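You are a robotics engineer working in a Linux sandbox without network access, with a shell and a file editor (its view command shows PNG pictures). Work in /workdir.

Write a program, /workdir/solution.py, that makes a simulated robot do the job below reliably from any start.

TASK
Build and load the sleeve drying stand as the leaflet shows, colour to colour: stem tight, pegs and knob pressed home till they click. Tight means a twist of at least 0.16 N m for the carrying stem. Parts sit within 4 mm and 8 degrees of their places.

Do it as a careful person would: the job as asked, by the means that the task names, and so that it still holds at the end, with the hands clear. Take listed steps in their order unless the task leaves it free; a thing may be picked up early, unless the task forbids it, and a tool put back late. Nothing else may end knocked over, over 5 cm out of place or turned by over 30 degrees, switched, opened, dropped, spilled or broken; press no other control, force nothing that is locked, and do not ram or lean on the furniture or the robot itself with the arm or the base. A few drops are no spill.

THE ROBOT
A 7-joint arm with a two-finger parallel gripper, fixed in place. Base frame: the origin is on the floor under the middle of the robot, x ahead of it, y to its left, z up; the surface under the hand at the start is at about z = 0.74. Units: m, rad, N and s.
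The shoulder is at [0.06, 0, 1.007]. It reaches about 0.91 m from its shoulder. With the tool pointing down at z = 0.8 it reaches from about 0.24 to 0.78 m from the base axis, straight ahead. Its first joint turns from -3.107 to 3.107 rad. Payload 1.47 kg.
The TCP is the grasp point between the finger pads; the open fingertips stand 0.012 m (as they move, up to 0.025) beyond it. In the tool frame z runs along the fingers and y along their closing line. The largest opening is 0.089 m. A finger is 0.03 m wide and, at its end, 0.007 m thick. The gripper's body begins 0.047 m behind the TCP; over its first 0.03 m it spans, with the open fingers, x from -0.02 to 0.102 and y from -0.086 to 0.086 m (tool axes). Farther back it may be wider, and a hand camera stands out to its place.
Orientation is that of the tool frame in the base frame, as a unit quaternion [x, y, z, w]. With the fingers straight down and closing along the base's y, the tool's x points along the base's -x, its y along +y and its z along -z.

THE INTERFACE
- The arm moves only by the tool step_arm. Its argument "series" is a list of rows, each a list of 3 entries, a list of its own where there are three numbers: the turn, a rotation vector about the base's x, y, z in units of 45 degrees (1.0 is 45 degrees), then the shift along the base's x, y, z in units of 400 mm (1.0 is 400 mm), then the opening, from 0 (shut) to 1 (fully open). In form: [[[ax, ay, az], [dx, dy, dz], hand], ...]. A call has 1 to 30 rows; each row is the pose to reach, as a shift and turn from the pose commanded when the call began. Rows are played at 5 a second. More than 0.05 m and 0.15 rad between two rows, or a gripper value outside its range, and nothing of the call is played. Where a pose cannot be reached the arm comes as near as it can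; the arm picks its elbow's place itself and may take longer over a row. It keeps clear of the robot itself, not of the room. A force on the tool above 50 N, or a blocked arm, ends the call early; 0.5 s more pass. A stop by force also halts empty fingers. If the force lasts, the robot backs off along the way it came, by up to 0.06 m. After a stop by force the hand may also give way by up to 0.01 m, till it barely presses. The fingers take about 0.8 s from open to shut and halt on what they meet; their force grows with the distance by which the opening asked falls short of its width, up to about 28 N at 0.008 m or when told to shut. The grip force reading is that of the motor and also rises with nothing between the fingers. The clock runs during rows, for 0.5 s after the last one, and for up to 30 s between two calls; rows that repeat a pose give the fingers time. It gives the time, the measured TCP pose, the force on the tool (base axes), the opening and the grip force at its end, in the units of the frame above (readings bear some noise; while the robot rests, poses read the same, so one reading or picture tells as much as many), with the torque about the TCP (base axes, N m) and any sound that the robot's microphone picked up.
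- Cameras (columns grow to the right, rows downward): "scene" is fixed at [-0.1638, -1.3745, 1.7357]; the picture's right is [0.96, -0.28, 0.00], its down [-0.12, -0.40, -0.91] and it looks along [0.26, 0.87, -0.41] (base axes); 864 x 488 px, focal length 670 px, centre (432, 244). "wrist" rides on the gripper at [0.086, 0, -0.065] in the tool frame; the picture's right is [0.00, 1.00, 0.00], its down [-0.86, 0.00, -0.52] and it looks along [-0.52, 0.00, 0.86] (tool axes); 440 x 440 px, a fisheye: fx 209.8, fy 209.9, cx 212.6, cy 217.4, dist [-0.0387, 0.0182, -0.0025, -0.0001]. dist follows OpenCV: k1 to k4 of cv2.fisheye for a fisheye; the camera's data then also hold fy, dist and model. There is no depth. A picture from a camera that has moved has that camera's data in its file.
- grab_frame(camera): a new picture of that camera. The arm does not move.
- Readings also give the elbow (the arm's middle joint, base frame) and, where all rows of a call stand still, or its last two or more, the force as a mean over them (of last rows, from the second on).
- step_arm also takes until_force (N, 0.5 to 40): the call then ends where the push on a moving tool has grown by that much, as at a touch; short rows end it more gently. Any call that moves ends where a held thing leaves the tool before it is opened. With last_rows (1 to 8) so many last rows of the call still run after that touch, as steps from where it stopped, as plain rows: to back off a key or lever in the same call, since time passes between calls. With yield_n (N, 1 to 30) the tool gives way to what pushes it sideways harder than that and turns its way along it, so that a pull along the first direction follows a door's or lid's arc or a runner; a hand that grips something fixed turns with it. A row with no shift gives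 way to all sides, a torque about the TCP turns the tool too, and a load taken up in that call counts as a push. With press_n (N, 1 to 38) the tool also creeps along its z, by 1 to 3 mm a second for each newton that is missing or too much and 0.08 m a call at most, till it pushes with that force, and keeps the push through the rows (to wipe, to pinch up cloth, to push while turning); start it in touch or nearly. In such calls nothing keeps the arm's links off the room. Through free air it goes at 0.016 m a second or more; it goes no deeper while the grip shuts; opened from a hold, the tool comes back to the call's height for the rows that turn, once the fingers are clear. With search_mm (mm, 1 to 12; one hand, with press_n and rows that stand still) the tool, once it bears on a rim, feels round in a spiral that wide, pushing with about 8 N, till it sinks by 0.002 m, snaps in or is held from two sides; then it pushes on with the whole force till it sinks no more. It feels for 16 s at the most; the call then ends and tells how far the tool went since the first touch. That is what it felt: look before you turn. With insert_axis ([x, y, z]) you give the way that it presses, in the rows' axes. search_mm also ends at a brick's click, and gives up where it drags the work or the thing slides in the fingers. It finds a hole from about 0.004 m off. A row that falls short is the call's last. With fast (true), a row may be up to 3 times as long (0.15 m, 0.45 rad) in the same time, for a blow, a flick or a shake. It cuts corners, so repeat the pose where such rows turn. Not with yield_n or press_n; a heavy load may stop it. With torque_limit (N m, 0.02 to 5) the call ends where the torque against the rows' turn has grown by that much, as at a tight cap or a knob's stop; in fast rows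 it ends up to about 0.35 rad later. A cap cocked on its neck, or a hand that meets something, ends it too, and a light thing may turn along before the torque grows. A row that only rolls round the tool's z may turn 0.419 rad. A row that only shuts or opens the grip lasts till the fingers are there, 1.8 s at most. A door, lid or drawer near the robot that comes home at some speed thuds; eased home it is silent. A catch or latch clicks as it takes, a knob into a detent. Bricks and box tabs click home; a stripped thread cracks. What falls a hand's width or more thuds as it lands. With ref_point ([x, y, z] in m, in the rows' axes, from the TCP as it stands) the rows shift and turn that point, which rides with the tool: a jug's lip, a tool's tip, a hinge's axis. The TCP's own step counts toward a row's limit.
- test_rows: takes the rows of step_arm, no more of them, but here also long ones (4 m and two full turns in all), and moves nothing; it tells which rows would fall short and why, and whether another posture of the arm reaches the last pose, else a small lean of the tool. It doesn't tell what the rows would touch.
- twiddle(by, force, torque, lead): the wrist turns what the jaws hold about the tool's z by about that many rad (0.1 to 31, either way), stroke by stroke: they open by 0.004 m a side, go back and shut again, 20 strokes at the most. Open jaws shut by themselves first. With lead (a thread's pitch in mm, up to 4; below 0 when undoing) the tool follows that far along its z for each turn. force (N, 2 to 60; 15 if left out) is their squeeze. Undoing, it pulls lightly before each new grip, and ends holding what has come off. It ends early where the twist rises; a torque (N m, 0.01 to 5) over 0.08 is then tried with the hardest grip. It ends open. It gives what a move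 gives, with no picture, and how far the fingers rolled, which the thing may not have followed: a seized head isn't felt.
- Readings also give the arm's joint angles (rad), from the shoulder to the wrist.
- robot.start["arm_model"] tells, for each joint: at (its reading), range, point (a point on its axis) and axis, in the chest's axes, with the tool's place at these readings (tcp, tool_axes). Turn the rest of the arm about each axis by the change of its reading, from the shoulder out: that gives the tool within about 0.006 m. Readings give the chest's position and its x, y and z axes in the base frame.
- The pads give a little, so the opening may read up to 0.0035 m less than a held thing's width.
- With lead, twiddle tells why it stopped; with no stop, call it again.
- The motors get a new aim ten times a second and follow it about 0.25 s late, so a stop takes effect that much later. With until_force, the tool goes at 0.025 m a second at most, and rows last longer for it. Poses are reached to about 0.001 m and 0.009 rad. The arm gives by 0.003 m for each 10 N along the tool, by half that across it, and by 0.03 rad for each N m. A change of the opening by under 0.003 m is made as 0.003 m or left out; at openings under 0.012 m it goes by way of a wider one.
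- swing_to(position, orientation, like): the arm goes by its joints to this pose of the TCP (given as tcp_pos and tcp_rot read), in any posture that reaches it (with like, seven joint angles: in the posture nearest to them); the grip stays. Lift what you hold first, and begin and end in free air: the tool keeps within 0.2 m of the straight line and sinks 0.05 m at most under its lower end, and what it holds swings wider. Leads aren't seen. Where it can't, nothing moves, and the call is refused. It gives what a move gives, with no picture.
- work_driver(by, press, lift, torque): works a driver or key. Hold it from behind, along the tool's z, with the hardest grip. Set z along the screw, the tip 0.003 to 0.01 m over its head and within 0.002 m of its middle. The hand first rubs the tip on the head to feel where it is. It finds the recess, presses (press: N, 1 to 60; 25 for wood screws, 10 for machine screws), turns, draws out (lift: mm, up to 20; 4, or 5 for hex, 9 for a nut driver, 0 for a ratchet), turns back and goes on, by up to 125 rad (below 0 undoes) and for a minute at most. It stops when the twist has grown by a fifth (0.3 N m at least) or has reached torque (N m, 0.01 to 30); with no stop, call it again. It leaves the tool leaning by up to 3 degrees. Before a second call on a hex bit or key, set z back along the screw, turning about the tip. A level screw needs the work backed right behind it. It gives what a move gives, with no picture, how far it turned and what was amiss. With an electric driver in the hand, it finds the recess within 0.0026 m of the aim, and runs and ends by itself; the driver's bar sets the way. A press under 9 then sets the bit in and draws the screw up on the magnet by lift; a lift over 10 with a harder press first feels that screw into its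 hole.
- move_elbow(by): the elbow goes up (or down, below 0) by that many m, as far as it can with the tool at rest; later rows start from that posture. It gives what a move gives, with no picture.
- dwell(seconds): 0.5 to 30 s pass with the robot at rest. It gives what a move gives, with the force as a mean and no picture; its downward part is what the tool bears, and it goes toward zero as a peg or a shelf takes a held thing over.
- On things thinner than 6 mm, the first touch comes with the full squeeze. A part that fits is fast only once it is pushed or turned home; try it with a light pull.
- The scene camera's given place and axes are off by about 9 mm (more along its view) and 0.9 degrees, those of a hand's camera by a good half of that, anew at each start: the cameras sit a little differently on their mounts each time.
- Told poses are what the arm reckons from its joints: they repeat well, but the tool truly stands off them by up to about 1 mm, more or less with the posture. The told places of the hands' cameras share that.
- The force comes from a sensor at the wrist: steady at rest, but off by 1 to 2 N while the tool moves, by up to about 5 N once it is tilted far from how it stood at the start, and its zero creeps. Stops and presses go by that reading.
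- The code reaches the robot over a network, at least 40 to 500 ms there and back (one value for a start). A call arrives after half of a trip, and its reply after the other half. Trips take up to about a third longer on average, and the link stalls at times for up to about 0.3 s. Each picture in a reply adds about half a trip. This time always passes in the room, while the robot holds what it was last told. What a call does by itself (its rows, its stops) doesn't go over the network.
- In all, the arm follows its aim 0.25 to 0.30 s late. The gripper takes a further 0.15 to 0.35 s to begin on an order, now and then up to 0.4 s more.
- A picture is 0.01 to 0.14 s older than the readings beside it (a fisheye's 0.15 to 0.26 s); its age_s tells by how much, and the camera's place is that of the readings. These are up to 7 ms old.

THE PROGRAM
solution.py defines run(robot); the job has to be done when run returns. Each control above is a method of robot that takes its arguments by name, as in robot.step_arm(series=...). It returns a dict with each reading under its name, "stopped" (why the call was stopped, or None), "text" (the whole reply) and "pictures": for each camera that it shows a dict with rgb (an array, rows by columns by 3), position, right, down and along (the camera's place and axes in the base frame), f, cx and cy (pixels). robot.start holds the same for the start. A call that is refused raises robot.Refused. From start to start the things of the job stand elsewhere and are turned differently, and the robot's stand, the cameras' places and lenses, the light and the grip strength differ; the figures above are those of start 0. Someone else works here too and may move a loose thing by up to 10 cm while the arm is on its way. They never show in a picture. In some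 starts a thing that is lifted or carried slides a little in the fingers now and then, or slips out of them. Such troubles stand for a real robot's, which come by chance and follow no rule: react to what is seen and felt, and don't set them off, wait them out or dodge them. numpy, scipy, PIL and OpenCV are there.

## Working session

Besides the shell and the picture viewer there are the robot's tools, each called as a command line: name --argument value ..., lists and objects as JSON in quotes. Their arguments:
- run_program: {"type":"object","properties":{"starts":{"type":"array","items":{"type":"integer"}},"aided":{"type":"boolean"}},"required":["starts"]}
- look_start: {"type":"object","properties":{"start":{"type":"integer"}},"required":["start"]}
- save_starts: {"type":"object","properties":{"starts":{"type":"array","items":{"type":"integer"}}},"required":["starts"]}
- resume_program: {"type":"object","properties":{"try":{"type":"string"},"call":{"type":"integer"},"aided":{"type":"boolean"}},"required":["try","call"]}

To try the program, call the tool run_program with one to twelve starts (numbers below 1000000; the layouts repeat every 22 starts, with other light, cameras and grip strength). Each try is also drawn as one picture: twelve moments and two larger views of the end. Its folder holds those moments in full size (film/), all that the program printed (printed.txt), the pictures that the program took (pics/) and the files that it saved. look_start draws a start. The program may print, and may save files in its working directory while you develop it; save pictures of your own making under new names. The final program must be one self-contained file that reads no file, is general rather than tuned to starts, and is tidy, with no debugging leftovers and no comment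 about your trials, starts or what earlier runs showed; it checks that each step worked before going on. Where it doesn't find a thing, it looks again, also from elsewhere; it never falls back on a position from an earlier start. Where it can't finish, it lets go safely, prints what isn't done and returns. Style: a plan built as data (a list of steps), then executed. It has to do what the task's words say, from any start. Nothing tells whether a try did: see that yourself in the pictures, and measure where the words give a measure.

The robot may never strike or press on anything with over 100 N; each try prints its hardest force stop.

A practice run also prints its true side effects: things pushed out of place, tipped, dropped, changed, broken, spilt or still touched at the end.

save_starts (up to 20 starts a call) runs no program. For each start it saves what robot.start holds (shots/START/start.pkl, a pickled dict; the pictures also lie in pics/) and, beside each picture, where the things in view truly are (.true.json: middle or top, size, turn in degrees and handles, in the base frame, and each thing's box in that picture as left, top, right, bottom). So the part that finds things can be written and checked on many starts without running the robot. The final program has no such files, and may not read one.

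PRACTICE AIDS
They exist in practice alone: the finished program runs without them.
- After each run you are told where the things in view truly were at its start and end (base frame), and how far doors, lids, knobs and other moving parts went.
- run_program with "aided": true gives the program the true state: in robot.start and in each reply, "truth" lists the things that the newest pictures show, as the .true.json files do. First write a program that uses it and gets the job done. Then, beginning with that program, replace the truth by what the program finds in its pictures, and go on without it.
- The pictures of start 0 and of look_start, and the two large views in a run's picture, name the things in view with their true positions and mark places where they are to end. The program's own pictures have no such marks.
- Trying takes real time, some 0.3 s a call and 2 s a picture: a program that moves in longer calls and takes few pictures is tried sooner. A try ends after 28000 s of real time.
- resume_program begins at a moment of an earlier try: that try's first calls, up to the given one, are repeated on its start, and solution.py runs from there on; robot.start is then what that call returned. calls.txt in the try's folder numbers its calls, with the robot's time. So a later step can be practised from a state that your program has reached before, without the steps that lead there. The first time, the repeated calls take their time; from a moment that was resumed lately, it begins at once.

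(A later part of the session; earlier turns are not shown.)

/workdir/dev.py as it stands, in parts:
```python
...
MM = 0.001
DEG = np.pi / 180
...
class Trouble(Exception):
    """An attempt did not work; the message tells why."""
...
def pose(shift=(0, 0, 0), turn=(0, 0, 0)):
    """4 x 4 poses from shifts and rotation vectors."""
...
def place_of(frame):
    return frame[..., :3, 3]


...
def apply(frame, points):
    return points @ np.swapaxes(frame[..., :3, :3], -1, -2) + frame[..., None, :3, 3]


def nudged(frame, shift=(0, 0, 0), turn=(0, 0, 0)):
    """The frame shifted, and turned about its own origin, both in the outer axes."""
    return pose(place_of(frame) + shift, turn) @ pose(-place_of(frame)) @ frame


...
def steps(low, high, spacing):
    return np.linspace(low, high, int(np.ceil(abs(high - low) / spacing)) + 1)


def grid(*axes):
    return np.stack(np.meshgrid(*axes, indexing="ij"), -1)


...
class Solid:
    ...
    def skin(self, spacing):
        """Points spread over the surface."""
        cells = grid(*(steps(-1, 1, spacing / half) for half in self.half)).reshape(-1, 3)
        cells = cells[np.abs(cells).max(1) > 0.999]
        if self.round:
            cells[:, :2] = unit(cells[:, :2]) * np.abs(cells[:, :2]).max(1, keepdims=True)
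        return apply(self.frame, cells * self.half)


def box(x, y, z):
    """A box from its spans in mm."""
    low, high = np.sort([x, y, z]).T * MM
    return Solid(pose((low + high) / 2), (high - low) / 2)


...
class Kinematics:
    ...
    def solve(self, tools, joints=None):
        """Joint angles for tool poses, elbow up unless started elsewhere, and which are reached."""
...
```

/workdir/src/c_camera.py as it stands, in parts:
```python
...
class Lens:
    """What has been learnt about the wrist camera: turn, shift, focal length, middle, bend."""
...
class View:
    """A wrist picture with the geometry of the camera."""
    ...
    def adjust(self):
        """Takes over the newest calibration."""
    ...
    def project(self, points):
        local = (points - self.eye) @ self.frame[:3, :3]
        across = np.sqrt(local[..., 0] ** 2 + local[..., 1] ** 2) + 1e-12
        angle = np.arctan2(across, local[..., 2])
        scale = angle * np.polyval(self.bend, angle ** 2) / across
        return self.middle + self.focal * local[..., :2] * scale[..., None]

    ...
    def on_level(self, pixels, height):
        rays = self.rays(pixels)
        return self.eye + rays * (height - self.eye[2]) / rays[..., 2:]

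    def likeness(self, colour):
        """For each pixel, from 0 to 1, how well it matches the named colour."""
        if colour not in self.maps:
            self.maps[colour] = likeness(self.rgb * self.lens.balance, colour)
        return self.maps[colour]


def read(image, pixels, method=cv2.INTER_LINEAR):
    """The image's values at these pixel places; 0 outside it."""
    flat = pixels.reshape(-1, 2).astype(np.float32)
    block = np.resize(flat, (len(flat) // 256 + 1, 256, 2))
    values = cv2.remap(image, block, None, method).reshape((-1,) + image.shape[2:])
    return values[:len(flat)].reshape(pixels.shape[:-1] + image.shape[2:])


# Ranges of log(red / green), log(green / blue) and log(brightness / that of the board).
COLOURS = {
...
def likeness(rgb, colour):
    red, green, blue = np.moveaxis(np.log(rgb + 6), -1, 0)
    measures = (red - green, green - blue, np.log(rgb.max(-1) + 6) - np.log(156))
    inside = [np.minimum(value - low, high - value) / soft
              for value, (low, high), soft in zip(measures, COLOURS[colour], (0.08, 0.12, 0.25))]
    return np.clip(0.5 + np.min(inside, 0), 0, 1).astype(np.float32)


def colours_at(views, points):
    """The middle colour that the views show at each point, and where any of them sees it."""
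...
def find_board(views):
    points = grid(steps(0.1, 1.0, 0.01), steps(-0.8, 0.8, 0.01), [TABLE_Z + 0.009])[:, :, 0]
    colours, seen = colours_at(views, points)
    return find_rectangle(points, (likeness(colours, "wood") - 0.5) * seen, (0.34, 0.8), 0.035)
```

View /workdir/v/a.png

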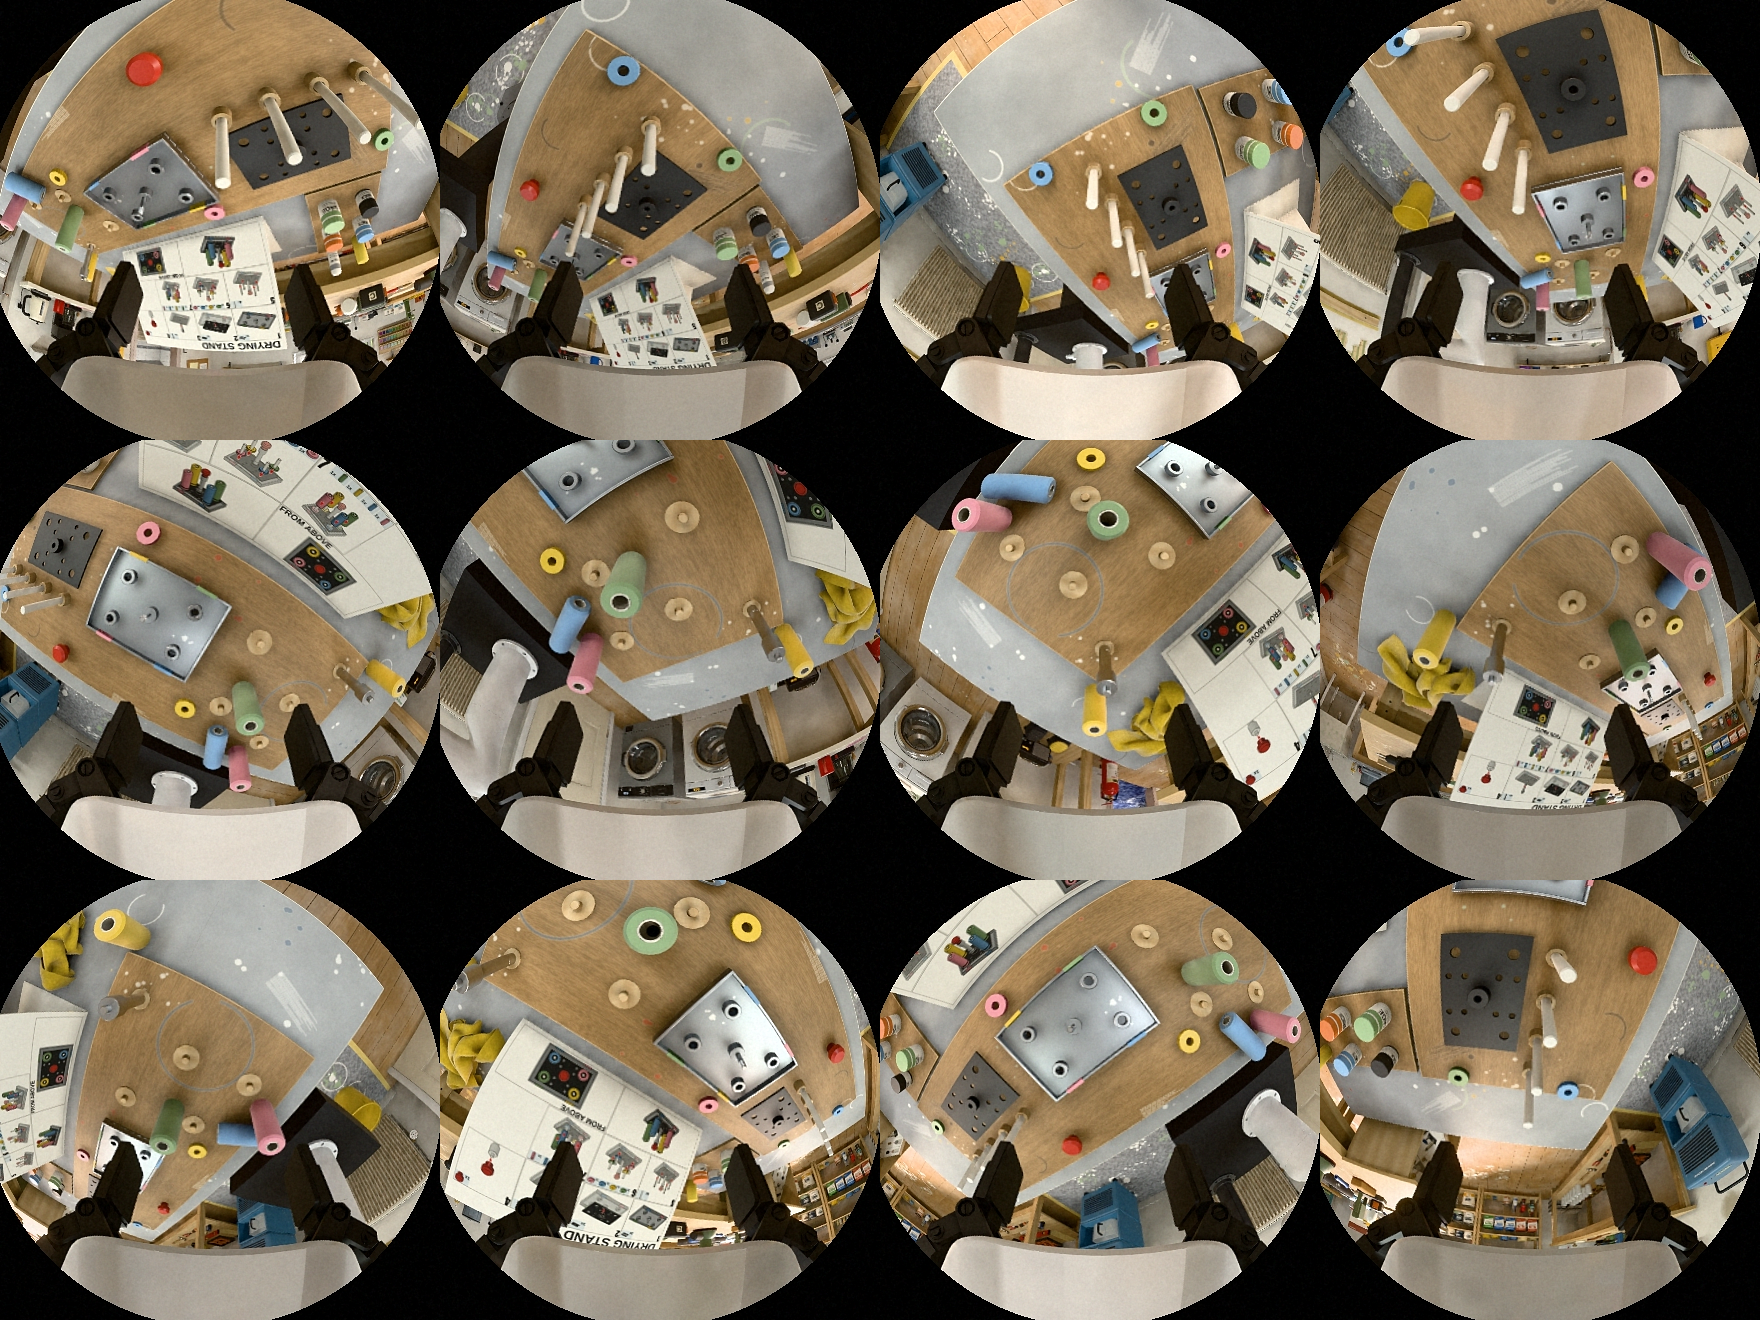

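run_program --starts '[1,3,6,9,12,15,19,20]' --aided true

```text
start 1: the program ran to its end; ended at 59 s after 39 calls; force stops 0; side effects: none; picture: runs/012_start1/film.png
truly, at the start (base frame, m): drain plate middle [0.513, 0.522, 0.759], turned 15.0 degrees; pink drip collar middle [0.328, 0.189, 0.754], turned -79.0 degrees; pink washed sleeve middle [0.352, -0.164, 0.799], turned -124.0 degrees; blue drip collar middle [0.349, 0.411, 0.754], turned -109.0 degrees; blue washed sleeve middle [0.563, 0.008, 0.799], turned -79.0 degrees; yellow drip collar middle [0.555, 0.226, 0.754], turned -89.0 degrees; yellow washed sleeve middle [0.48, -0.08, 0.799], turned 107.0 degrees; green drip collar middle [0.235, 0.416, 0.75], turned 83.0 degrees; green washed sleeve middle [0.272, 0.01, 0.799], turned 72.0 degrees; carrying stem middle [0.535, -0.17, 0.807], turned -90.0 degrees; red knob middle [0.522, 0.336, 0.764], turned -38.0 degrees; drying peg middle [0.395, 0.515, 0.806], turned -90.0 degrees; drying peg middle [0.395, 0.457, 0.806], turned -90.0 degrees; drying peg middle [0.395, 0.399, 0.806], turned -90.0 degrees; drying peg middle [0.395, 0.341, 0.806], turned -90.0 degrees; drying stand work board middle [0.42, 0.17, 0.754], turned -90.0 degrees
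truly, at the end (base frame, m): drain plate middle [0.513, 0.522, 0.759], turned 15.0 degrees; pink drip collar middle [0.328, 0.189, 0.754], turned -79.0 degrees; pink washed sleeve middle [0.352, -0.164, 0.799], turned -124.0 degrees; blue drip collar middle [0.349, 0.411, 0.754], turned -109.0 degrees; blue washed sleeve middle [0.563, 0.008, 0.799], turned -79.0 degrees; yellow drip collar middle [0.555, 0.226, 0.754], turned -89.0 degrees; yellow washed sleeve middle [0.48, -0.08, 0.799], turned 107.0 degrees; green drip collar middle [0.235, 0.416, 0.75], turned 83.0 degrees; green washed sleeve middle [0.272, 0.01, 0.799], turned 72.0 degrees; carrying stem middle [0.535, -0.17, 0.807], turned -90.0 degrees; red knob middle [0.522, 0.336, 0.764], turned -38.0 degrees; drying peg middle [0.395, 0.515, 0.806], turned -90.0 degrees; drying peg middle [0.395, 0.457, 0.806], turned -90.0 degrees; drying peg middle [0.395, 0.399, 0.806], turned -90.0 degrees; drying peg middle [0.395, 0.341, 0.806], turned -90.0 degrees; wax pot middle [0.647, 0.52, 0.771], turned -90.0 degrees

start 3: the program ran to its end; ended at 60 s after 39 calls; force stops 0; side effects: none; picture: runs/012_start3/film.png
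truly, at the start (base frame, m): drain plate middle [0.555, 0.34, 0.759], turned -90.0 degrees; pink drip collar middle [0.344, 0.232, 0.754], turned -90.0 degrees; pink washed sleeve middle [0.487, -0.284, 0.799], turned -141.0 degrees; blue drip collar middle [0.381, 0.396, 0.754], turned 149.0 degrees; blue washed sleeve middle [0.494, -0.1, 0.799], turned 130.0 degrees; yellow drip collar middle [0.323, 0.097, 0.754], turned 44.0 degrees; yellow washed sleeve middle [0.311, -0.206, 0.799], turned 78.0 degrees; green drip collar middle [0.351, 0.48, 0.751], turned -178.0 degrees; green washed sleeve middle [0.691, -0.037, 0.786], turned -137.0 degrees; carrying stem middle [0.585, -0.27, 0.807], turned -90.0 degrees; red knob middle [0.372, -0.043, 0.764], turned -147.0 degrees; drying peg middle [0.445, 0.415, 0.806], turned -90.0 degrees; drying peg middle [0.445, 0.357, 0.806], turned -90.0 degrees; drying peg middle [0.445, 0.299, 0.806], turned -90.0 degrees; drying peg middle [0.445, 0.241, 0.806], turned -90.0 degrees; drying stand foot middle [0.5, 0.07, 0.776], turned -90.0 degrees
truly, at the end (base frame, m): drain plate middle [0.555, 0.34, 0.759], turned -90.0 degrees; pink drip collar middle [0.344, 0.232, 0.754], turned -90.0 degrees; pink washed sleeve middle [0.487, -0.284, 0.799], turned -141.0 degrees; blue drip collar middle [0.381, 0.396, 0.754], turned 149.0 degrees; blue washed sleeve middle [0.494, -0.1, 0.799], turned 130.0 degrees; yellow drip collar middle [0.323, 0.097, 0.754], turned 44.0 degrees; yellow washed sleeve middle [0.311, -0.206, 0.799], turned 78.0 degrees; green drip collar middle [0.351, 0.48, 0.751], turned -178.0 degrees; green washed sleeve middle [0.691, -0.037, 0.786], turned -137.0 degrees; carrying stem middle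 [0.585, -0.27, 0.807], turned -90.0 degrees; red knob middle [0.372, -0.043, 0.764], turned -147.0 degrees; drying peg middle [0.445, 0.415, 0.806], turned -90.0 degrees; drying peg middle [0.445, 0.357, 0.806], turned -90.0 degrees; drying peg middle [0.445, 0.299, 0.806], turned -90.0 degrees; drying peg middle [0.445, 0.241, 0.806], turned -90.0 degrees; green touch-up pot middle [0.697, 0.34, 0.775], turned -90.0 degrees

start 6: the program ran to its end; ended at 57 s after 39 calls; force stops 0; side effects: none; picture: runs/012_start6/film.png
truly, at the start (base frame, m): drain plate middle [0.642, 0.481, 0.759], turned -90.0 degrees; pink drip collar middle [0.429, 0.226, 0.754], turned -180.0 degrees; pink washed sleeve middle [0.517, -0.252, 0.759], turned 0.0 degrees; blue drip collar middle [0.385, 0.59, 0.754], turned 78.0 degrees; blue washed sleeve middle [0.595, 0.05, 0.802], turned -90.0 degrees; yellow drip collar middle [0.674, 0.117, 0.754], turned 133.0 degrees; yellow washed sleeve middle [0.58, -0.126, 0.799], turned -37.0 degrees; green drip collar middle [0.45, 0.597, 0.754], turned -123.0 degrees; green washed sleeve middle [0.53, 0.066, 0.799], turned -117.0 degrees; carrying stem middle [0.635, -0.12, 0.807], turned -90.0 degrees; red knob middle [0.385, 0.327, 0.764], turned -5.0 degrees; drying peg middle [0.495, 0.565, 0.806], turned -90.0 degrees; drying peg middle [0.495, 0.507, 0.806], turned -90.0 degrees; drying peg middle [0.495, 0.449, 0.806], turned -90.0 degrees; drying peg middle [0.495, 0.391, 0.806], turned -90.0 degrees
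truly, at the end (base frame, m): drain plate middle [0.642, 0.481, 0.759], turned -90.0 degrees; pink drip collar middle [0.429, 0.226, 0.754], turned -180.0 degrees; pink washed sleeve middle [0.517, -0.252, 0.759], turned 0.0 degrees; blue drip collar middle [0.385, 0.59, 0.754], turned 78.0 degrees; blue washed sleeve middle [0.595, 0.05, 0.802], turned -90.0 degrees; yellow drip collar middle [0.674, 0.117, 0.754], turned 133.0 degrees; yellow washed sleeve middle [0.58, -0.126, 0.799], turned -37.0 degrees; green drip collar middle [0.45, 0.597, 0.754], turned -123.0 degrees; green washed sleeve middle [0.53, 0.066, 0.799], turned -117.0 degrees; carrying stem middle [0.635, -0.12, 0.807], turned -90.0 degrees; red knob middle [0.385, 0.327, 0.764], turned -5.0 degrees; drying peg middle [0.495, 0.565, 0.806], turned -90.0 degrees; drying peg middle [0.495, 0.507, 0.806], turned -90.0 degrees; drying peg middle [0.495, 0.449, 0.806], turned -90.0 degrees; drying peg middle [0.495, 0.391, 0.806], turned -90.0 degrees; green touch-up pot middle [0.747, 0.49, 0.775], turned -90.0 degrees

start 9: the program ran to its end; ended at 48 s after 39 calls; force stops 0; side effects: none; picture: runs/012_start9/film.png
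truly, at the start (base frame, m): drain plate middle [0.561, 0.305, 0.759], turned -60.0 degrees; pink drip collar middle [0.379, 0.132, 0.754], turned 94.0 degrees; pink washed sleeve middle [0.638, -0.258, 0.799], turned -104.0 degrees; blue drip collar middle [0.308, 0.435, 0.754], turned 42.0 degrees; blue washed sleeve middle [0.684, 0.014, 0.787], turned -27.0 degrees; yellow drip collar middle [0.352, 0.039, 0.754], turned -123.0 degrees; yellow washed sleeve middle [0.554, -0.17, 0.799], turned 14.0 degrees; green drip collar middle [0.296, 0.328, 0.752], turned 39.0 degrees; green washed sleeve middle [0.32, -0.089, 0.799], turned -116.0 degrees; carrying stem middle [0.585, -0.27, 0.807], turned -90.0 degrees; red knob middle [0.39, -0.036, 0.764], turned 146.0 degrees; drying peg middle [0.445, 0.415, 0.806], turned -90.0 degrees; drying peg middle [0.445, 0.357, 0.806], turned -90.0 degrees; drying peg middle [0.445, 0.299, 0.806], turned -90.0 degrees; drying peg middle [0.445, 0.241, 0.806], turned -90.0 degrees; drying stand foot middle [0.5, 0.07, 0.776], turned -90.0 degrees
truly, at the end (base frame, m): drain plate middle [0.561, 0.305, 0.759], turned -60.0 degrees; pink drip collar middle [0.379, 0.132, 0.754], turned 94.0 degrees; pink washed sleeve middle [0.638, -0.258, 0.799], turned -104.0 degrees; blue drip collar middle [0.308, 0.435, 0.754], turned 42.0 degrees; blue washed sleeve middle [0.684, 0.014, 0.787], turned -27.0 degrees; yellow drip collar middle [0.352, 0.039, 0.754], turned -123.0 degrees; yellow washed sleeve middle [0.554, -0.17, 0.799], turned 14.0 degrees; green drip collar middle [0.296, 0.328, 0.752], turned 39.0 degrees; green washed sleeve middle [0.32, -0.089, 0.799], turned -116.0 degrees; red knob middle [0.39, -0.036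, 0.764], turned 146.0 degrees; drying peg middle [0.445, 0.415, 0.806], turned -90.0 degrees; drying peg middle [0.445, 0.357, 0.806], turned -90.0 degrees; drying peg middle [0.445, 0.299, 0.806], turned -90.0 degrees; drying peg middle [0.445, 0.241, 0.806], turned -90.0 degrees; green touch-up pot middle [0.697, 0.34, 0.775], turned -90.0 degrees; wax pot middle [0.697, 0.42, 0.771], turned -90.0 degrees

start 12: the program ran to its end; ended at 52 s after 39 calls; force stops 0; side effects: none; picture: runs/012_start12/film.png
truly, at the start (base frame, m): drain plate middle [0.573, 0.507, 0.759], turned -114.0 degrees; pink drip collar middle [0.332, 0.279, 0.754], turned 54.0 degrees; pink washed sleeve middle [0.344, -0.156, 0.801], turned -41.0 degrees; blue drip collar middle [0.377, 0.48, 0.754], turned -95.0 degrees; blue washed sleeve middle [0.606, -0.015, 0.799], turned -117.0 degrees; yellow drip collar middle [0.608, 0.221, 0.754], turned -102.0 degrees; yellow washed sleeve middle [0.52, -0.129, 0.799], turned -29.0 degrees; green drip collar middle [0.388, 0.581, 0.751], turned -101.0 degrees; green washed sleeve middle [0.322, 0.016, 0.799], turned -20.0 degrees; carrying stem middle [0.585, -0.17, 0.807], turned -90.0 degrees; red knob middle [0.367, 0.133, 0.764], turned 151.0 degrees; drying peg middle [0.445, 0.515, 0.806], turned -90.0 degrees; drying peg middle [0.445, 0.457, 0.806], turned -90.0 degrees; drying peg middle [0.445, 0.399, 0.806], turned -90.0 degrees; drying peg middle [0.445, 0.341, 0.806], turned -90.0 degrees; drying stand work board middle [0.47, 0.17, 0.754], turned -90.0 degrees
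truly, at the end (base frame, m): drain plate middle [0.573, 0.507, 0.759], turned -114.0 degrees; pink drip collar middle [0.332, 0.279, 0.754], turned 54.0 degrees; pink washed sleeve middle [0.344, -0.156, 0.801], turned -41.0 degrees; blue drip collar middle [0.377, 0.48, 0.754], turned -95.0 degrees; blue washed sleeve middle [0.606, -0.015, 0.799], turned -117.0 degrees; yellow drip collar middle [0.608, 0.221, 0.754], turned -102.0 degrees; yellow washed sleeve middle [0.52, -0.129, 0.799], turned -29.0 degrees; green drip collar middle [0.388, 0.581, 0.751], turned -101.0 degrees; green washed sleeve middle [0.322, 0.016, 0.799], turned -20.0 degrees; carrying stem middle [0.585, -0.17, 0.807], turned -90.0 degrees; red knob middle [0.367, 0.133, 0.764], turned 151.0 degrees; drying peg middle [0.445, 0.515, 0.806], turned -90.0 degrees; drying peg middle [0.445, 0.457, 0.806], turned -90.0 degrees; drying peg middle [0.445, 0.399, 0.806], turned -90.0 degrees; drying peg middle [0.445, 0.341, 0.806], turned -90.0 degrees; wax pot middle [0.697, 0.52, 0.771], turned -90.0 degrees

start 15: the program ran to its end; ended at 50 s after 39 calls; force stops 0; side effects: none; picture: runs/012_start15/film.png
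truly, at the start (base frame, m): drain plate middle [0.654, 0.527, 0.759], turned -64.0 degrees; pink drip collar middle [0.614, 0.333, 0.754], turned 61.0 degrees; pink washed sleeve middle [0.697, -0.038, 0.799], turned 152.0 degrees; blue drip collar middle [0.384, 0.445, 0.75], turned 91.0 degrees; blue washed sleeve middle [0.615, -0.027, 0.8], turned 8.0 degrees; yellow drip collar middle [0.406, 0.241, 0.754], turned 115.0 degrees; yellow washed sleeve middle [0.539, -0.172, 0.799], turned -120.0 degrees; green drip collar middle [0.492, 0.436, 0.754], turned 170.0 degrees; green washed sleeve middle [0.469, -0.015, 0.799], turned -69.0 degrees; carrying stem middle [0.685, -0.17, 0.807], turned -90.0 degrees; red knob middle [0.418, 0.057, 0.764], turned 147.0 degrees; drying peg middle [0.545, 0.515, 0.806], turned -90.0 degrees; drying peg middle [0.545, 0.457, 0.806], turned -90.0 degrees; drying peg middle [0.545, 0.399, 0.806], turned -90.0 degrees; drying peg middle [0.545, 0.341, 0.806], turned -90.0 degrees; drying stand work board middle [0.57, 0.17, 0.754], turned -90.0 degrees
truly, at the end (base frame, m): drain plate middle [0.654, 0.527, 0.759], turned -64.0 degrees; pink drip collar middle [0.614, 0.333, 0.754], turned 61.0 degrees; pink washed sleeve middle [0.697, -0.038, 0.799], turned 152.0 degrees; blue drip collar middle [0.384, 0.445, 0.75], turned 91.0 degrees; blue washed sleeve middle [0.615, -0.027, 0.8], turned 8.0 degrees; yellow drip collar middle [0.406, 0.241, 0.754], turned 115.0 degrees; yellow washed sleeve middle [0.539, -0.172, 0.799], turned -120.0 degrees; green drip collar middle [0.492, 0.436, 0.754], turned 170.0 degrees; green washed sleeve middle [0.469, -0.015, 0.799], turned -69.0 degrees; carrying stem middle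 [0.685, -0.17, 0.807], turned -90.0 degrees; red knob middle [0.418, 0.057, 0.764], turned 147.0 degrees; drying peg middle [0.545, 0.515, 0.806], turned -90.0 degrees; drying peg middle [0.545, 0.457, 0.806], turned -90.0 degrees; drying peg middle [0.545, 0.399, 0.806], turned -90.0 degrees; drying peg middle [0.545, 0.341, 0.806], turned -90.0 degrees; green touch-up pot middle [0.797, 0.44, 0.775], turned -90.0 degrees

start 19: the program ran to its end; ended at 59 s after 39 calls; force stops 0; side effects: none; picture: runs/012_start19/film.png
truly, at the start (base frame, m): drain plate middle [0.612, 0.586, 0.759], turned 176.0 degrees; pink drip collar middle [0.41, 0.327, 0.754], turned 132.0 degrees; pink washed sleeve middle [0.491, -0.101, 0.799], turned 1.0 degrees; blue drip collar middle [0.435, 0.523, 0.754], turned 11.0 degrees; blue washed sleeve middle [0.744, 0.26, 0.783], turned -28.0 degrees; yellow drip collar middle [0.576, 0.383, 0.754], turned -78.0 degrees; yellow washed sleeve middle [0.531, -0.159, 0.799], turned -17.0 degrees; green drip collar middle [0.372, 0.545, 0.754], turned -179.0 degrees; green washed sleeve middle [0.648, 0.054, 0.799], turned -93.0 degrees; carrying stem middle [0.635, -0.12, 0.807], turned -90.0 degrees; red knob middle [0.38, 0.092, 0.764], turned -98.0 degrees; drying peg middle [0.495, 0.565, 0.806], turned -90.0 degrees; drying peg middle [0.495, 0.507, 0.806], turned -90.0 degrees; drying peg middle [0.495, 0.449, 0.806], turned -90.0 degrees; drying peg middle [0.495, 0.391, 0.806], turned -90.0 degrees; drying stand foot middle [0.55, 0.22, 0.776], turned -90.0 degrees
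truly, at the end (base frame, m): drain plate middle [0.612, 0.586, 0.759], turned 176.0 degrees; pink drip collar middle [0.41, 0.327, 0.754], turned 132.0 degrees; pink washed sleeve middle [0.491, -0.101, 0.799], turned 1.0 degrees; blue drip collar middle [0.435, 0.523, 0.754], turned 11.0 degrees; blue washed sleeve middle [0.744, 0.26, 0.783], turned -28.0 degrees; yellow drip collar middle [0.576, 0.383, 0.754], turned -78.0 degrees; yellow washed sleeve middle [0.531, -0.159, 0.799], turned -17.0 degrees; green drip collar middle [0.372, 0.545, 0.754], turned -179.0 degrees; green washed sleeve middle [0.648, 0.054, 0.799], turned -93.0 degrees; carrying stem middle [0.635, -0.12, 0.807], turned -90.0 degrees; red knob middle [0.38, 0.092, 0.764], turned -98.0 degrees; drying peg middle [0.495, 0.565, 0.806], turned -90.0 degrees; drying peg middle [0.495, 0.507, 0.806], turned -90.0 degrees; drying peg middle [0.495, 0.449, 0.806], turned -90.0 degrees; drying peg middle [0.495, 0.391, 0.806], turned -90.0 degrees; green touch-up pot middle [0.747, 0.49, 0.775], turned -90.0 degrees

start 20: the program ran to its end; ended at 55 s after 39 calls; force stops 0; side effects: none; picture: runs/012_start20/film.png
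truly, at the start (base frame, m): drain plate middle [0.661, 0.425, 0.759], turned -59.0 degrees; pink drip collar middle [0.431, 0.229, 0.754], turned 178.0 degrees; pink washed sleeve middle [0.619, -0.278, 0.799], turned 126.0 degrees; blue drip collar middle [0.391, 0.496, 0.751], turned 13.0 degrees; blue washed sleeve middle [0.798, -0.013, 0.781], turned -83.0 degrees; yellow drip collar middle [0.431, 0.061, 0.754], turned -158.0 degrees; yellow washed sleeve middle [0.657, -0.11, 0.799], turned 156.0 degrees; green drip collar middle [0.469, 0.53, 0.751], turned 35.0 degrees; green washed sleeve middle [0.411, -0.074, 0.799], turned -1.0 degrees; carrying stem middle [0.685, -0.22, 0.807], turned -90.0 degrees; red knob middle [0.601, 0.262, 0.764], turned -48.0 degrees; drying peg middle [0.545, 0.465, 0.806], turned -90.0 degrees; drying peg middle [0.545, 0.407, 0.806], turned -90.0 degrees; drying peg middle [0.545, 0.349, 0.806], turned -90.0 degrees; drying peg middle [0.545, 0.291, 0.806], turned -90.0 degrees; drying stand work board middle [0.57, 0.12, 0.754], turned -90.0 degrees
truly, at the end (base frame, m): drain plate middle [0.661, 0.425, 0.759], turned -59.0 degrees; pink drip collar middle [0.431, 0.229, 0.754], turned 178.0 degrees; pink washed sleeve middle [0.619, -0.278, 0.799], turned 126.0 degrees; blue drip collar middle [0.391, 0.496, 0.751], turned 13.0 degrees; blue washed sleeve middle [0.798, -0.013, 0.781], turned -83.0 degrees; yellow drip collar middle [0.431, 0.061, 0.754], turned -158.0 degrees; yellow washed sleeve middle [0.657, -0.11, 0.799], turned 156.0 degrees; green drip collar middle [0.469, 0.53, 0.751], turned 35.0 degrees; green washed sleeve middle [0.411, -0.074, 0.799], turned -1.0 degrees; carrying stem middle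 [0.685, -0.22, 0.807], turned -90.0 degrees; red knob middle [0.601, 0.262, 0.764], turned -48.0 degrees; drying peg middle [0.545, 0.465, 0.806], turned -90.0 degrees; drying peg middle [0.545, 0.407, 0.806], turned -90.0 degrees; drying peg middle [0.545, 0.349, 0.806], turned -90.0 degrees; drying peg middle [0.545, 0.291, 0.806], turned -90.0 degrees; green touch-up pot middle [0.797, 0.39, 0.775], turned -90.0 degrees
```

```bash
cd /workdir; cat > data.py <<'E'
import pickle,glob,re,numpy as np
def load(run,M):
    L=pickle.load(open(run+'/log.pkl','rb')); lens=M.Lens(); T={}
    views=[M.View(p,lens,M.pose(r['tcp_pos'],M.Rotation.from_quat(r['tcp_rot']).as_rotvec()),r['grip_width']) for n,p,r,t in L]
    for n,p,r,t in L:
        for th in t or []: T[(th['name'],tuple(np.round(th['centre'],2)) if 'peg' in th['name'] else 0)]=th
    return views,lens,list(T.values()),L[0][2]
RUNS=sorted(glob.glob('runs/01[12]_start*'),key=lambda r:int(r.split('start')[1]))
def one(T,name): return [t for t in T if name in t['name']]
E
python3 - <<'E'
import pickle
from data import *
names=set()
for r in RUNS:
    T={}
    for n,p,rd,t in pickle.load(open(r+'/log.pkl','rb')):
        for th in t: T[th['name']]=th
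    names|=set(T)
    f=np.array(T['carrying stem']['centre'])+[-.085,.34,0]; f[2]=0
    print(r[5:],[(k[:8],((np.array(v['centre'])-f)*1000).round().tolist(),v['size'],v['yaw'],v['tilt']) for k,v in T.items() if 'leaf' in k or 'dust' in k])
print(names)
E
```

```text
Traceback (most recent call last):
  File "<stdin>", line 10, in <module>
KeyError: 'size'
```

```bash
cd /workdir; python3 - <<'E'
import pickle
from data import *
names={}
for r in RUNS:
    T={}
    for n,p,rd,t in pickle.load(open(r+'/log.pkl','rb')):
        for th in t: T[th['name']]=th
    names|=T
    f=np.array(T['carrying stem']['centre'])+[-.085,.34,0]; f[2]=0
    print(r[5:],[(k[:8],((np.array(v['centre'])-f)*1000).round().tolist(),v.get('size'),v.get('yaw'),v.get('tilt')) for k,v in T.items() if 'leaf' in k or 'dust' in k])
print([(k,v.get('size')) for k,v in names.items() if 'collar' not in k and 'sleeve' not in k])
E
```

```text
011_start0 [('yellow d', [314.0, -402.0, 763.0], None, None, None)]
012_start1 [('drying s', [281.0, -71.0, 873.0], [0.42, 0.193, 0.265], -93.0, 0), ('yellow d', [314.0, -402.0, 763.0], None, None, None)]
012_start3 [('yellow d', [314.0, -402.0, 763.0], None, None, None)]
011_start4 [('yellow d', [314.0, -402.0, 763.0], None, None, None)]
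012_start6 [('yellow d', [314.0, -402.0, 763.0], None, None, None)]
012_start9 [('drying s', [295.0, -5.0, 873.0], [0.42, 0.193, 0.265], -92.0, 0), ('yellow d', [314.0, -402.0, 763.0], None, None, None)]
011_start11 [('yellow d', [314.0, -402.0, 763.0], None, None, None)]
012_start12 [('drying s', [310.0, -20.0, 873.0], [0.42, 0.193, 0.265], -97.0, 0), ('yellow d', [314.0, -402.0, 763.0], None, None, None)]
012_start15 [('yellow d', [314.0, -402.0, 763.0], None, None, None)]
011_start16 [('drying s', [268.0, -76.0, 873.0], [0.42, 0.193, 0.265], -91.0, 0), ('yellow d', [314.0, -402.0, 763.0], None, None, None)]
012_start19 [('yellow d', [314.0, -402.0, 763.0], None, None, None)]
012_start20 [('yellow d', [314.0, -402.0, 763.0], None, None, None)]
[('drain plate', [0.168, 0.112, 0.02]), ('carrying stem', [0.027, 0.027, 0.11]), ('red knob', [0.036, 0.036, 0.031]), ('drying peg', [0.012, 0.012, 0.115]), ('drying stand work board', [0.8, 0.34, 0.029]), ('drying stand foot', [0.2, 0.144, 0.054]), ('wax pot', [0.039, 0.039, 0.045]), ('yellow duster', None), ('green touch-up pot', [0.043, 0.043, 0.052]), ('drying stand leaflet', [0.42, 0.193, 0.265])]
```

```bash
cd /workdir; cat >> src/c_camera.py <<'E'
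def grain(view, points):
    """The picture's fine pattern as it falls on these points, and where that is bare wood."""
    at = view.project(points)
    wood = cv2.morphologyEx(view.likeness("wood"), cv2.MORPH_CLOSE, np.ones((7, 7))) * view.free
    usable = (read(wood, at) > 0.5) & (norm(points - view.eye, axis=-1) < 0.42)
    level = read(np.log(view.rgb.mean(2) + 10), at, cv2.INTER_CUBIC)
    pattern = cv2.GaussianBlur(level, (0, 0), 1.2) - cv2.GaussianBlur(level, (0, 0), 3.6)
    return pattern, cv2.erode(np.uint8(usable), np.ones((9, 9)))


def grain_matches(views, board, reach, size=40):
    """Patches of wood grain seen twice: view and pixel of each sighting, and the match's weight."""
    points = grid(steps(-0.18, 0.18, MM), steps(-0.41, 0.41, MM), [0])[:, :, 0] @ board[:3, :3].T + place_of(board)
    patterns, usable = zip(*(grain(view, points) for view in views))
    for i, j in product(*(range(reach, n - size - reach, size * 2 // 3) for n in points.shape[:2])):
        patch = np.s_[i:i + size, j:j + size]
        middle = points[patch].mean((0, 1))
        seeing = sorted((k for k in range(len(views)) if usable[k][patch].all()),
                        key=lambda k: norm(views[k].eye - middle))
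        for k in seeing[1:]:
            scores = cv2.matchTemplate(patterns[k][i - reach:i + size + reach, j - reach:j + size + reach],
                                       patterns[seeing[0]][patch], cv2.TM_CCOEFF_NORMED)
            a, b = np.unravel_index(scores.argmax(), scores.shape)
            if scores[a, b] < 0.55 or min(a, b) == 0 or max(a, b) == 2 * reach:
                continue
            peak = scores[a - 1:a + 2, b - 1:b + 2].astype(float)
            slope = np.array([peak[2, 1] - peak[0, 1], peak[1, 2] - peak[1, 0]]) / 2
            skew = (peak[0, 2] + peak[2, 0] - peak[0, 0] - peak[2, 2]) / 4
            sharpness = np.array([[2 * peak[1, 1] - peak[0, 1] - peak[2, 1], skew],
                                  [skew, 2 * peak[1, 1] - peak[1, 0] - peak[1, 2]]])
            if np.linalg.eigvalsh(sharpness)[0] > 0.005:
                offset = np.array([a, b]) - reach + np.linalg.solve(sharpness, slope)
                yield ((seeing[0], k),
                       (views[seeing[0]].project(middle), views[k].project(middle + board[:3, :2] @ offset * MM)),
                       np.linalg.cholesky(sharpness / 0.15).T @ board[:2, :2].T)


def calibrate(views, board):
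    """Adjusts the lens till the views agree on the wood grain; returns the board at its true height."""
    lens, rough = views[0].lens, board
    colours, seen = colours_at(views, apply(board, box((-130, 130), (-350, 350), (0, 0)).skin(0.02)))
    lens.balance = np.float32(lens.balance * BOARD_RGB / np.median(colours[seen], 0))
    spread = np.array([0.01] * 3 + [0.005] * 3 + [0.02, 3, 3, 0.02, 0.005])

    def adopt(values):
        lens.errors = values[:10] * spread[:10]
        for view in views:
            view.adjust()
        return nudged(rough, Z * values[10] * spread[10])

    def disagreement(values):
        height, spots = place_of(adopt(values))[2], np.zeros(pixels.shape)
        for k, view in enumerate(views):
            spots[pairs == k] = view.on_level(pixels[pairs == k], height)[:, :2]
        return np.r_[(weights @ (spots[:, 0] - spots[:, 1])[..., None]).ravel() / (0.2 * MM), values]

    values = np.zeros(11)
    for reach in (12, 4):
        matches = list(grain_matches(views, adopt(values), reach))
        if len(matches) < 30:
            raise Trouble("the board's grain is too faint to check the camera on")
        pairs, pixels, weights = map(np.array, zip(*matches))
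        values = least_squares(disagreement, values, loss="soft_l1").x
    return adopt(values)


E
python3 - <<'E'
s=open('/workdir/src/c_camera.py').read()
s=s.replace('''# Ranges of log(red''','''BOARD_RGB = np.array([150, 119, 82])
# Ranges of log(red''')
open('/workdir/src/c_camera.py','w').write(s)
s=open('/workdir/src/a_geometry.py').read()
s=s.replace("steps(-1, 1, spacing / half)","steps(-1, 1, spacing / (half + 1e-9))")
open('/workdir/src/a_geometry.py','w').write(s)
E
cat src/a_geometry.py src/b_arm.py src/c_camera.py > dev.py
cat > t_cal.py <<'E'
import dev as M,time,pickle
from dev import *
from data import *
np.set_printoptions(suppress=True,linewidth=200)
out={}
for r in RUNS:
    V,lens,T,st=load(r,M); t=time.time()
    B,sc=find_board(V); B=calibrate(V[1:],B); V[0].adjust(); e=lens.errors
    n=len(list(grain_matches(V[1:],B,4)))
    print(r[5:],place_of(B).round(4),round(sc,2),n,(e[:3]/DEG).round(2),(e[3:6]*1000).round(1),e[6:].round(3),lens.balance.round(2),'%.1fs'%(time.time()-t))
    out[r]=(e,lens.balance,B)
pickle.dump(out,open('cal.pkl','wb'))
E
python3 t_cal.py
```

```text
011_start0 [0.57   0.12   0.7494] 0.62 411 [-0.55  0.34  0.11] [-1.8 -2.1  7.3] [ 0.002  1.578 -0.595 -0.002] [1.05 1.02 0.95] 2.8s
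012_start1 [0.42   0.17   0.7491] 0.65 419 [0.05 0.05 0.04] [ 1.2 -6.3 -4.9] [ 0.003  1.106 -0.804 -0.003] [1.12 1.06 1.04] 3.0s
012_start3 [0.47   0.07   0.7491] 0.61 377 [-0.17  0.05  0.07] [2.  0.1 2. ] [ 0.001  1.216  0.517 -0.003] [1.25 1.17 1.14] 3.0s
011_start4 [0.58   0.16   0.7494] 0.63 411 [-0.53  0.57  0.11] [  1.6   1.2 -12.4] [ 0.006  1.413  1.39  -0.001] [0.81 0.78 0.76] 3.1s
012_start6 [0.52   0.22   0.7499] 0.64 418 [-0.09  0.25  0.03] [-1.3  0.7 -4.6] [-0.     1.383 -0.552 -0.   ] [1.06 1.01 1.  ] 3.0s
012_start9 [0.47   0.07   0.7497] 0.61 454 [-0.29  0.36 -0.31] [4.5 6.3 3.8] [ 0.001  0.844 -0.203 -0.002] [1.09 1.03 1.01] 3.4s
011_start11 [0.57   0.22   0.7496] 0.57 458 [-0.4   0.02  0.34] [-0.3  1.2  8.9] [ 0.005  0.58   0.272 -0.002] [1.09 0.99 0.91] 2.8s
012_start12 [0.47   0.17   0.7496] 0.6 504 [ 0.23  0.22 -0.4 ] [-0.8  2.5 -3. ] [ 0.002  1.522 -0.364 -0.001] [0.98 0.9  0.84] 3.0s
012_start15 [0.57   0.17   0.7496] 0.6 450 [-0.1   0.33  0.37] [ 2.6  3.2 12.6] [ 0.002  2.012 -0.276 -0.001] [1.05 0.96 0.87] 3.1s
011_start16 [0.43   0.22   0.7501] 0.62 364 [-0.29 -0.39 -0.84] [ 1.4 -3.5 -5.6] [ 0.003  1.328 -0.277 -0.002] [1.   0.96 0.97] 3.0s
012_start19 [0.52   0.21   0.7496] 0.6 462 [-0.53  0.97 -0.45] [-1.3 -4.7 -5.6] [ 0.002  1.022 -0.129 -0.002] [0.98 0.93 0.86] 3.9s
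012_start20 [0.57   0.12   0.7494] 0.67 499 [-0.03  0.48 -0.09] [ 1.4 -0.3  7.1] [ 0.002  1.025 -0.764 -0.002] [0.97 0.93 0.93] 3.1s
```

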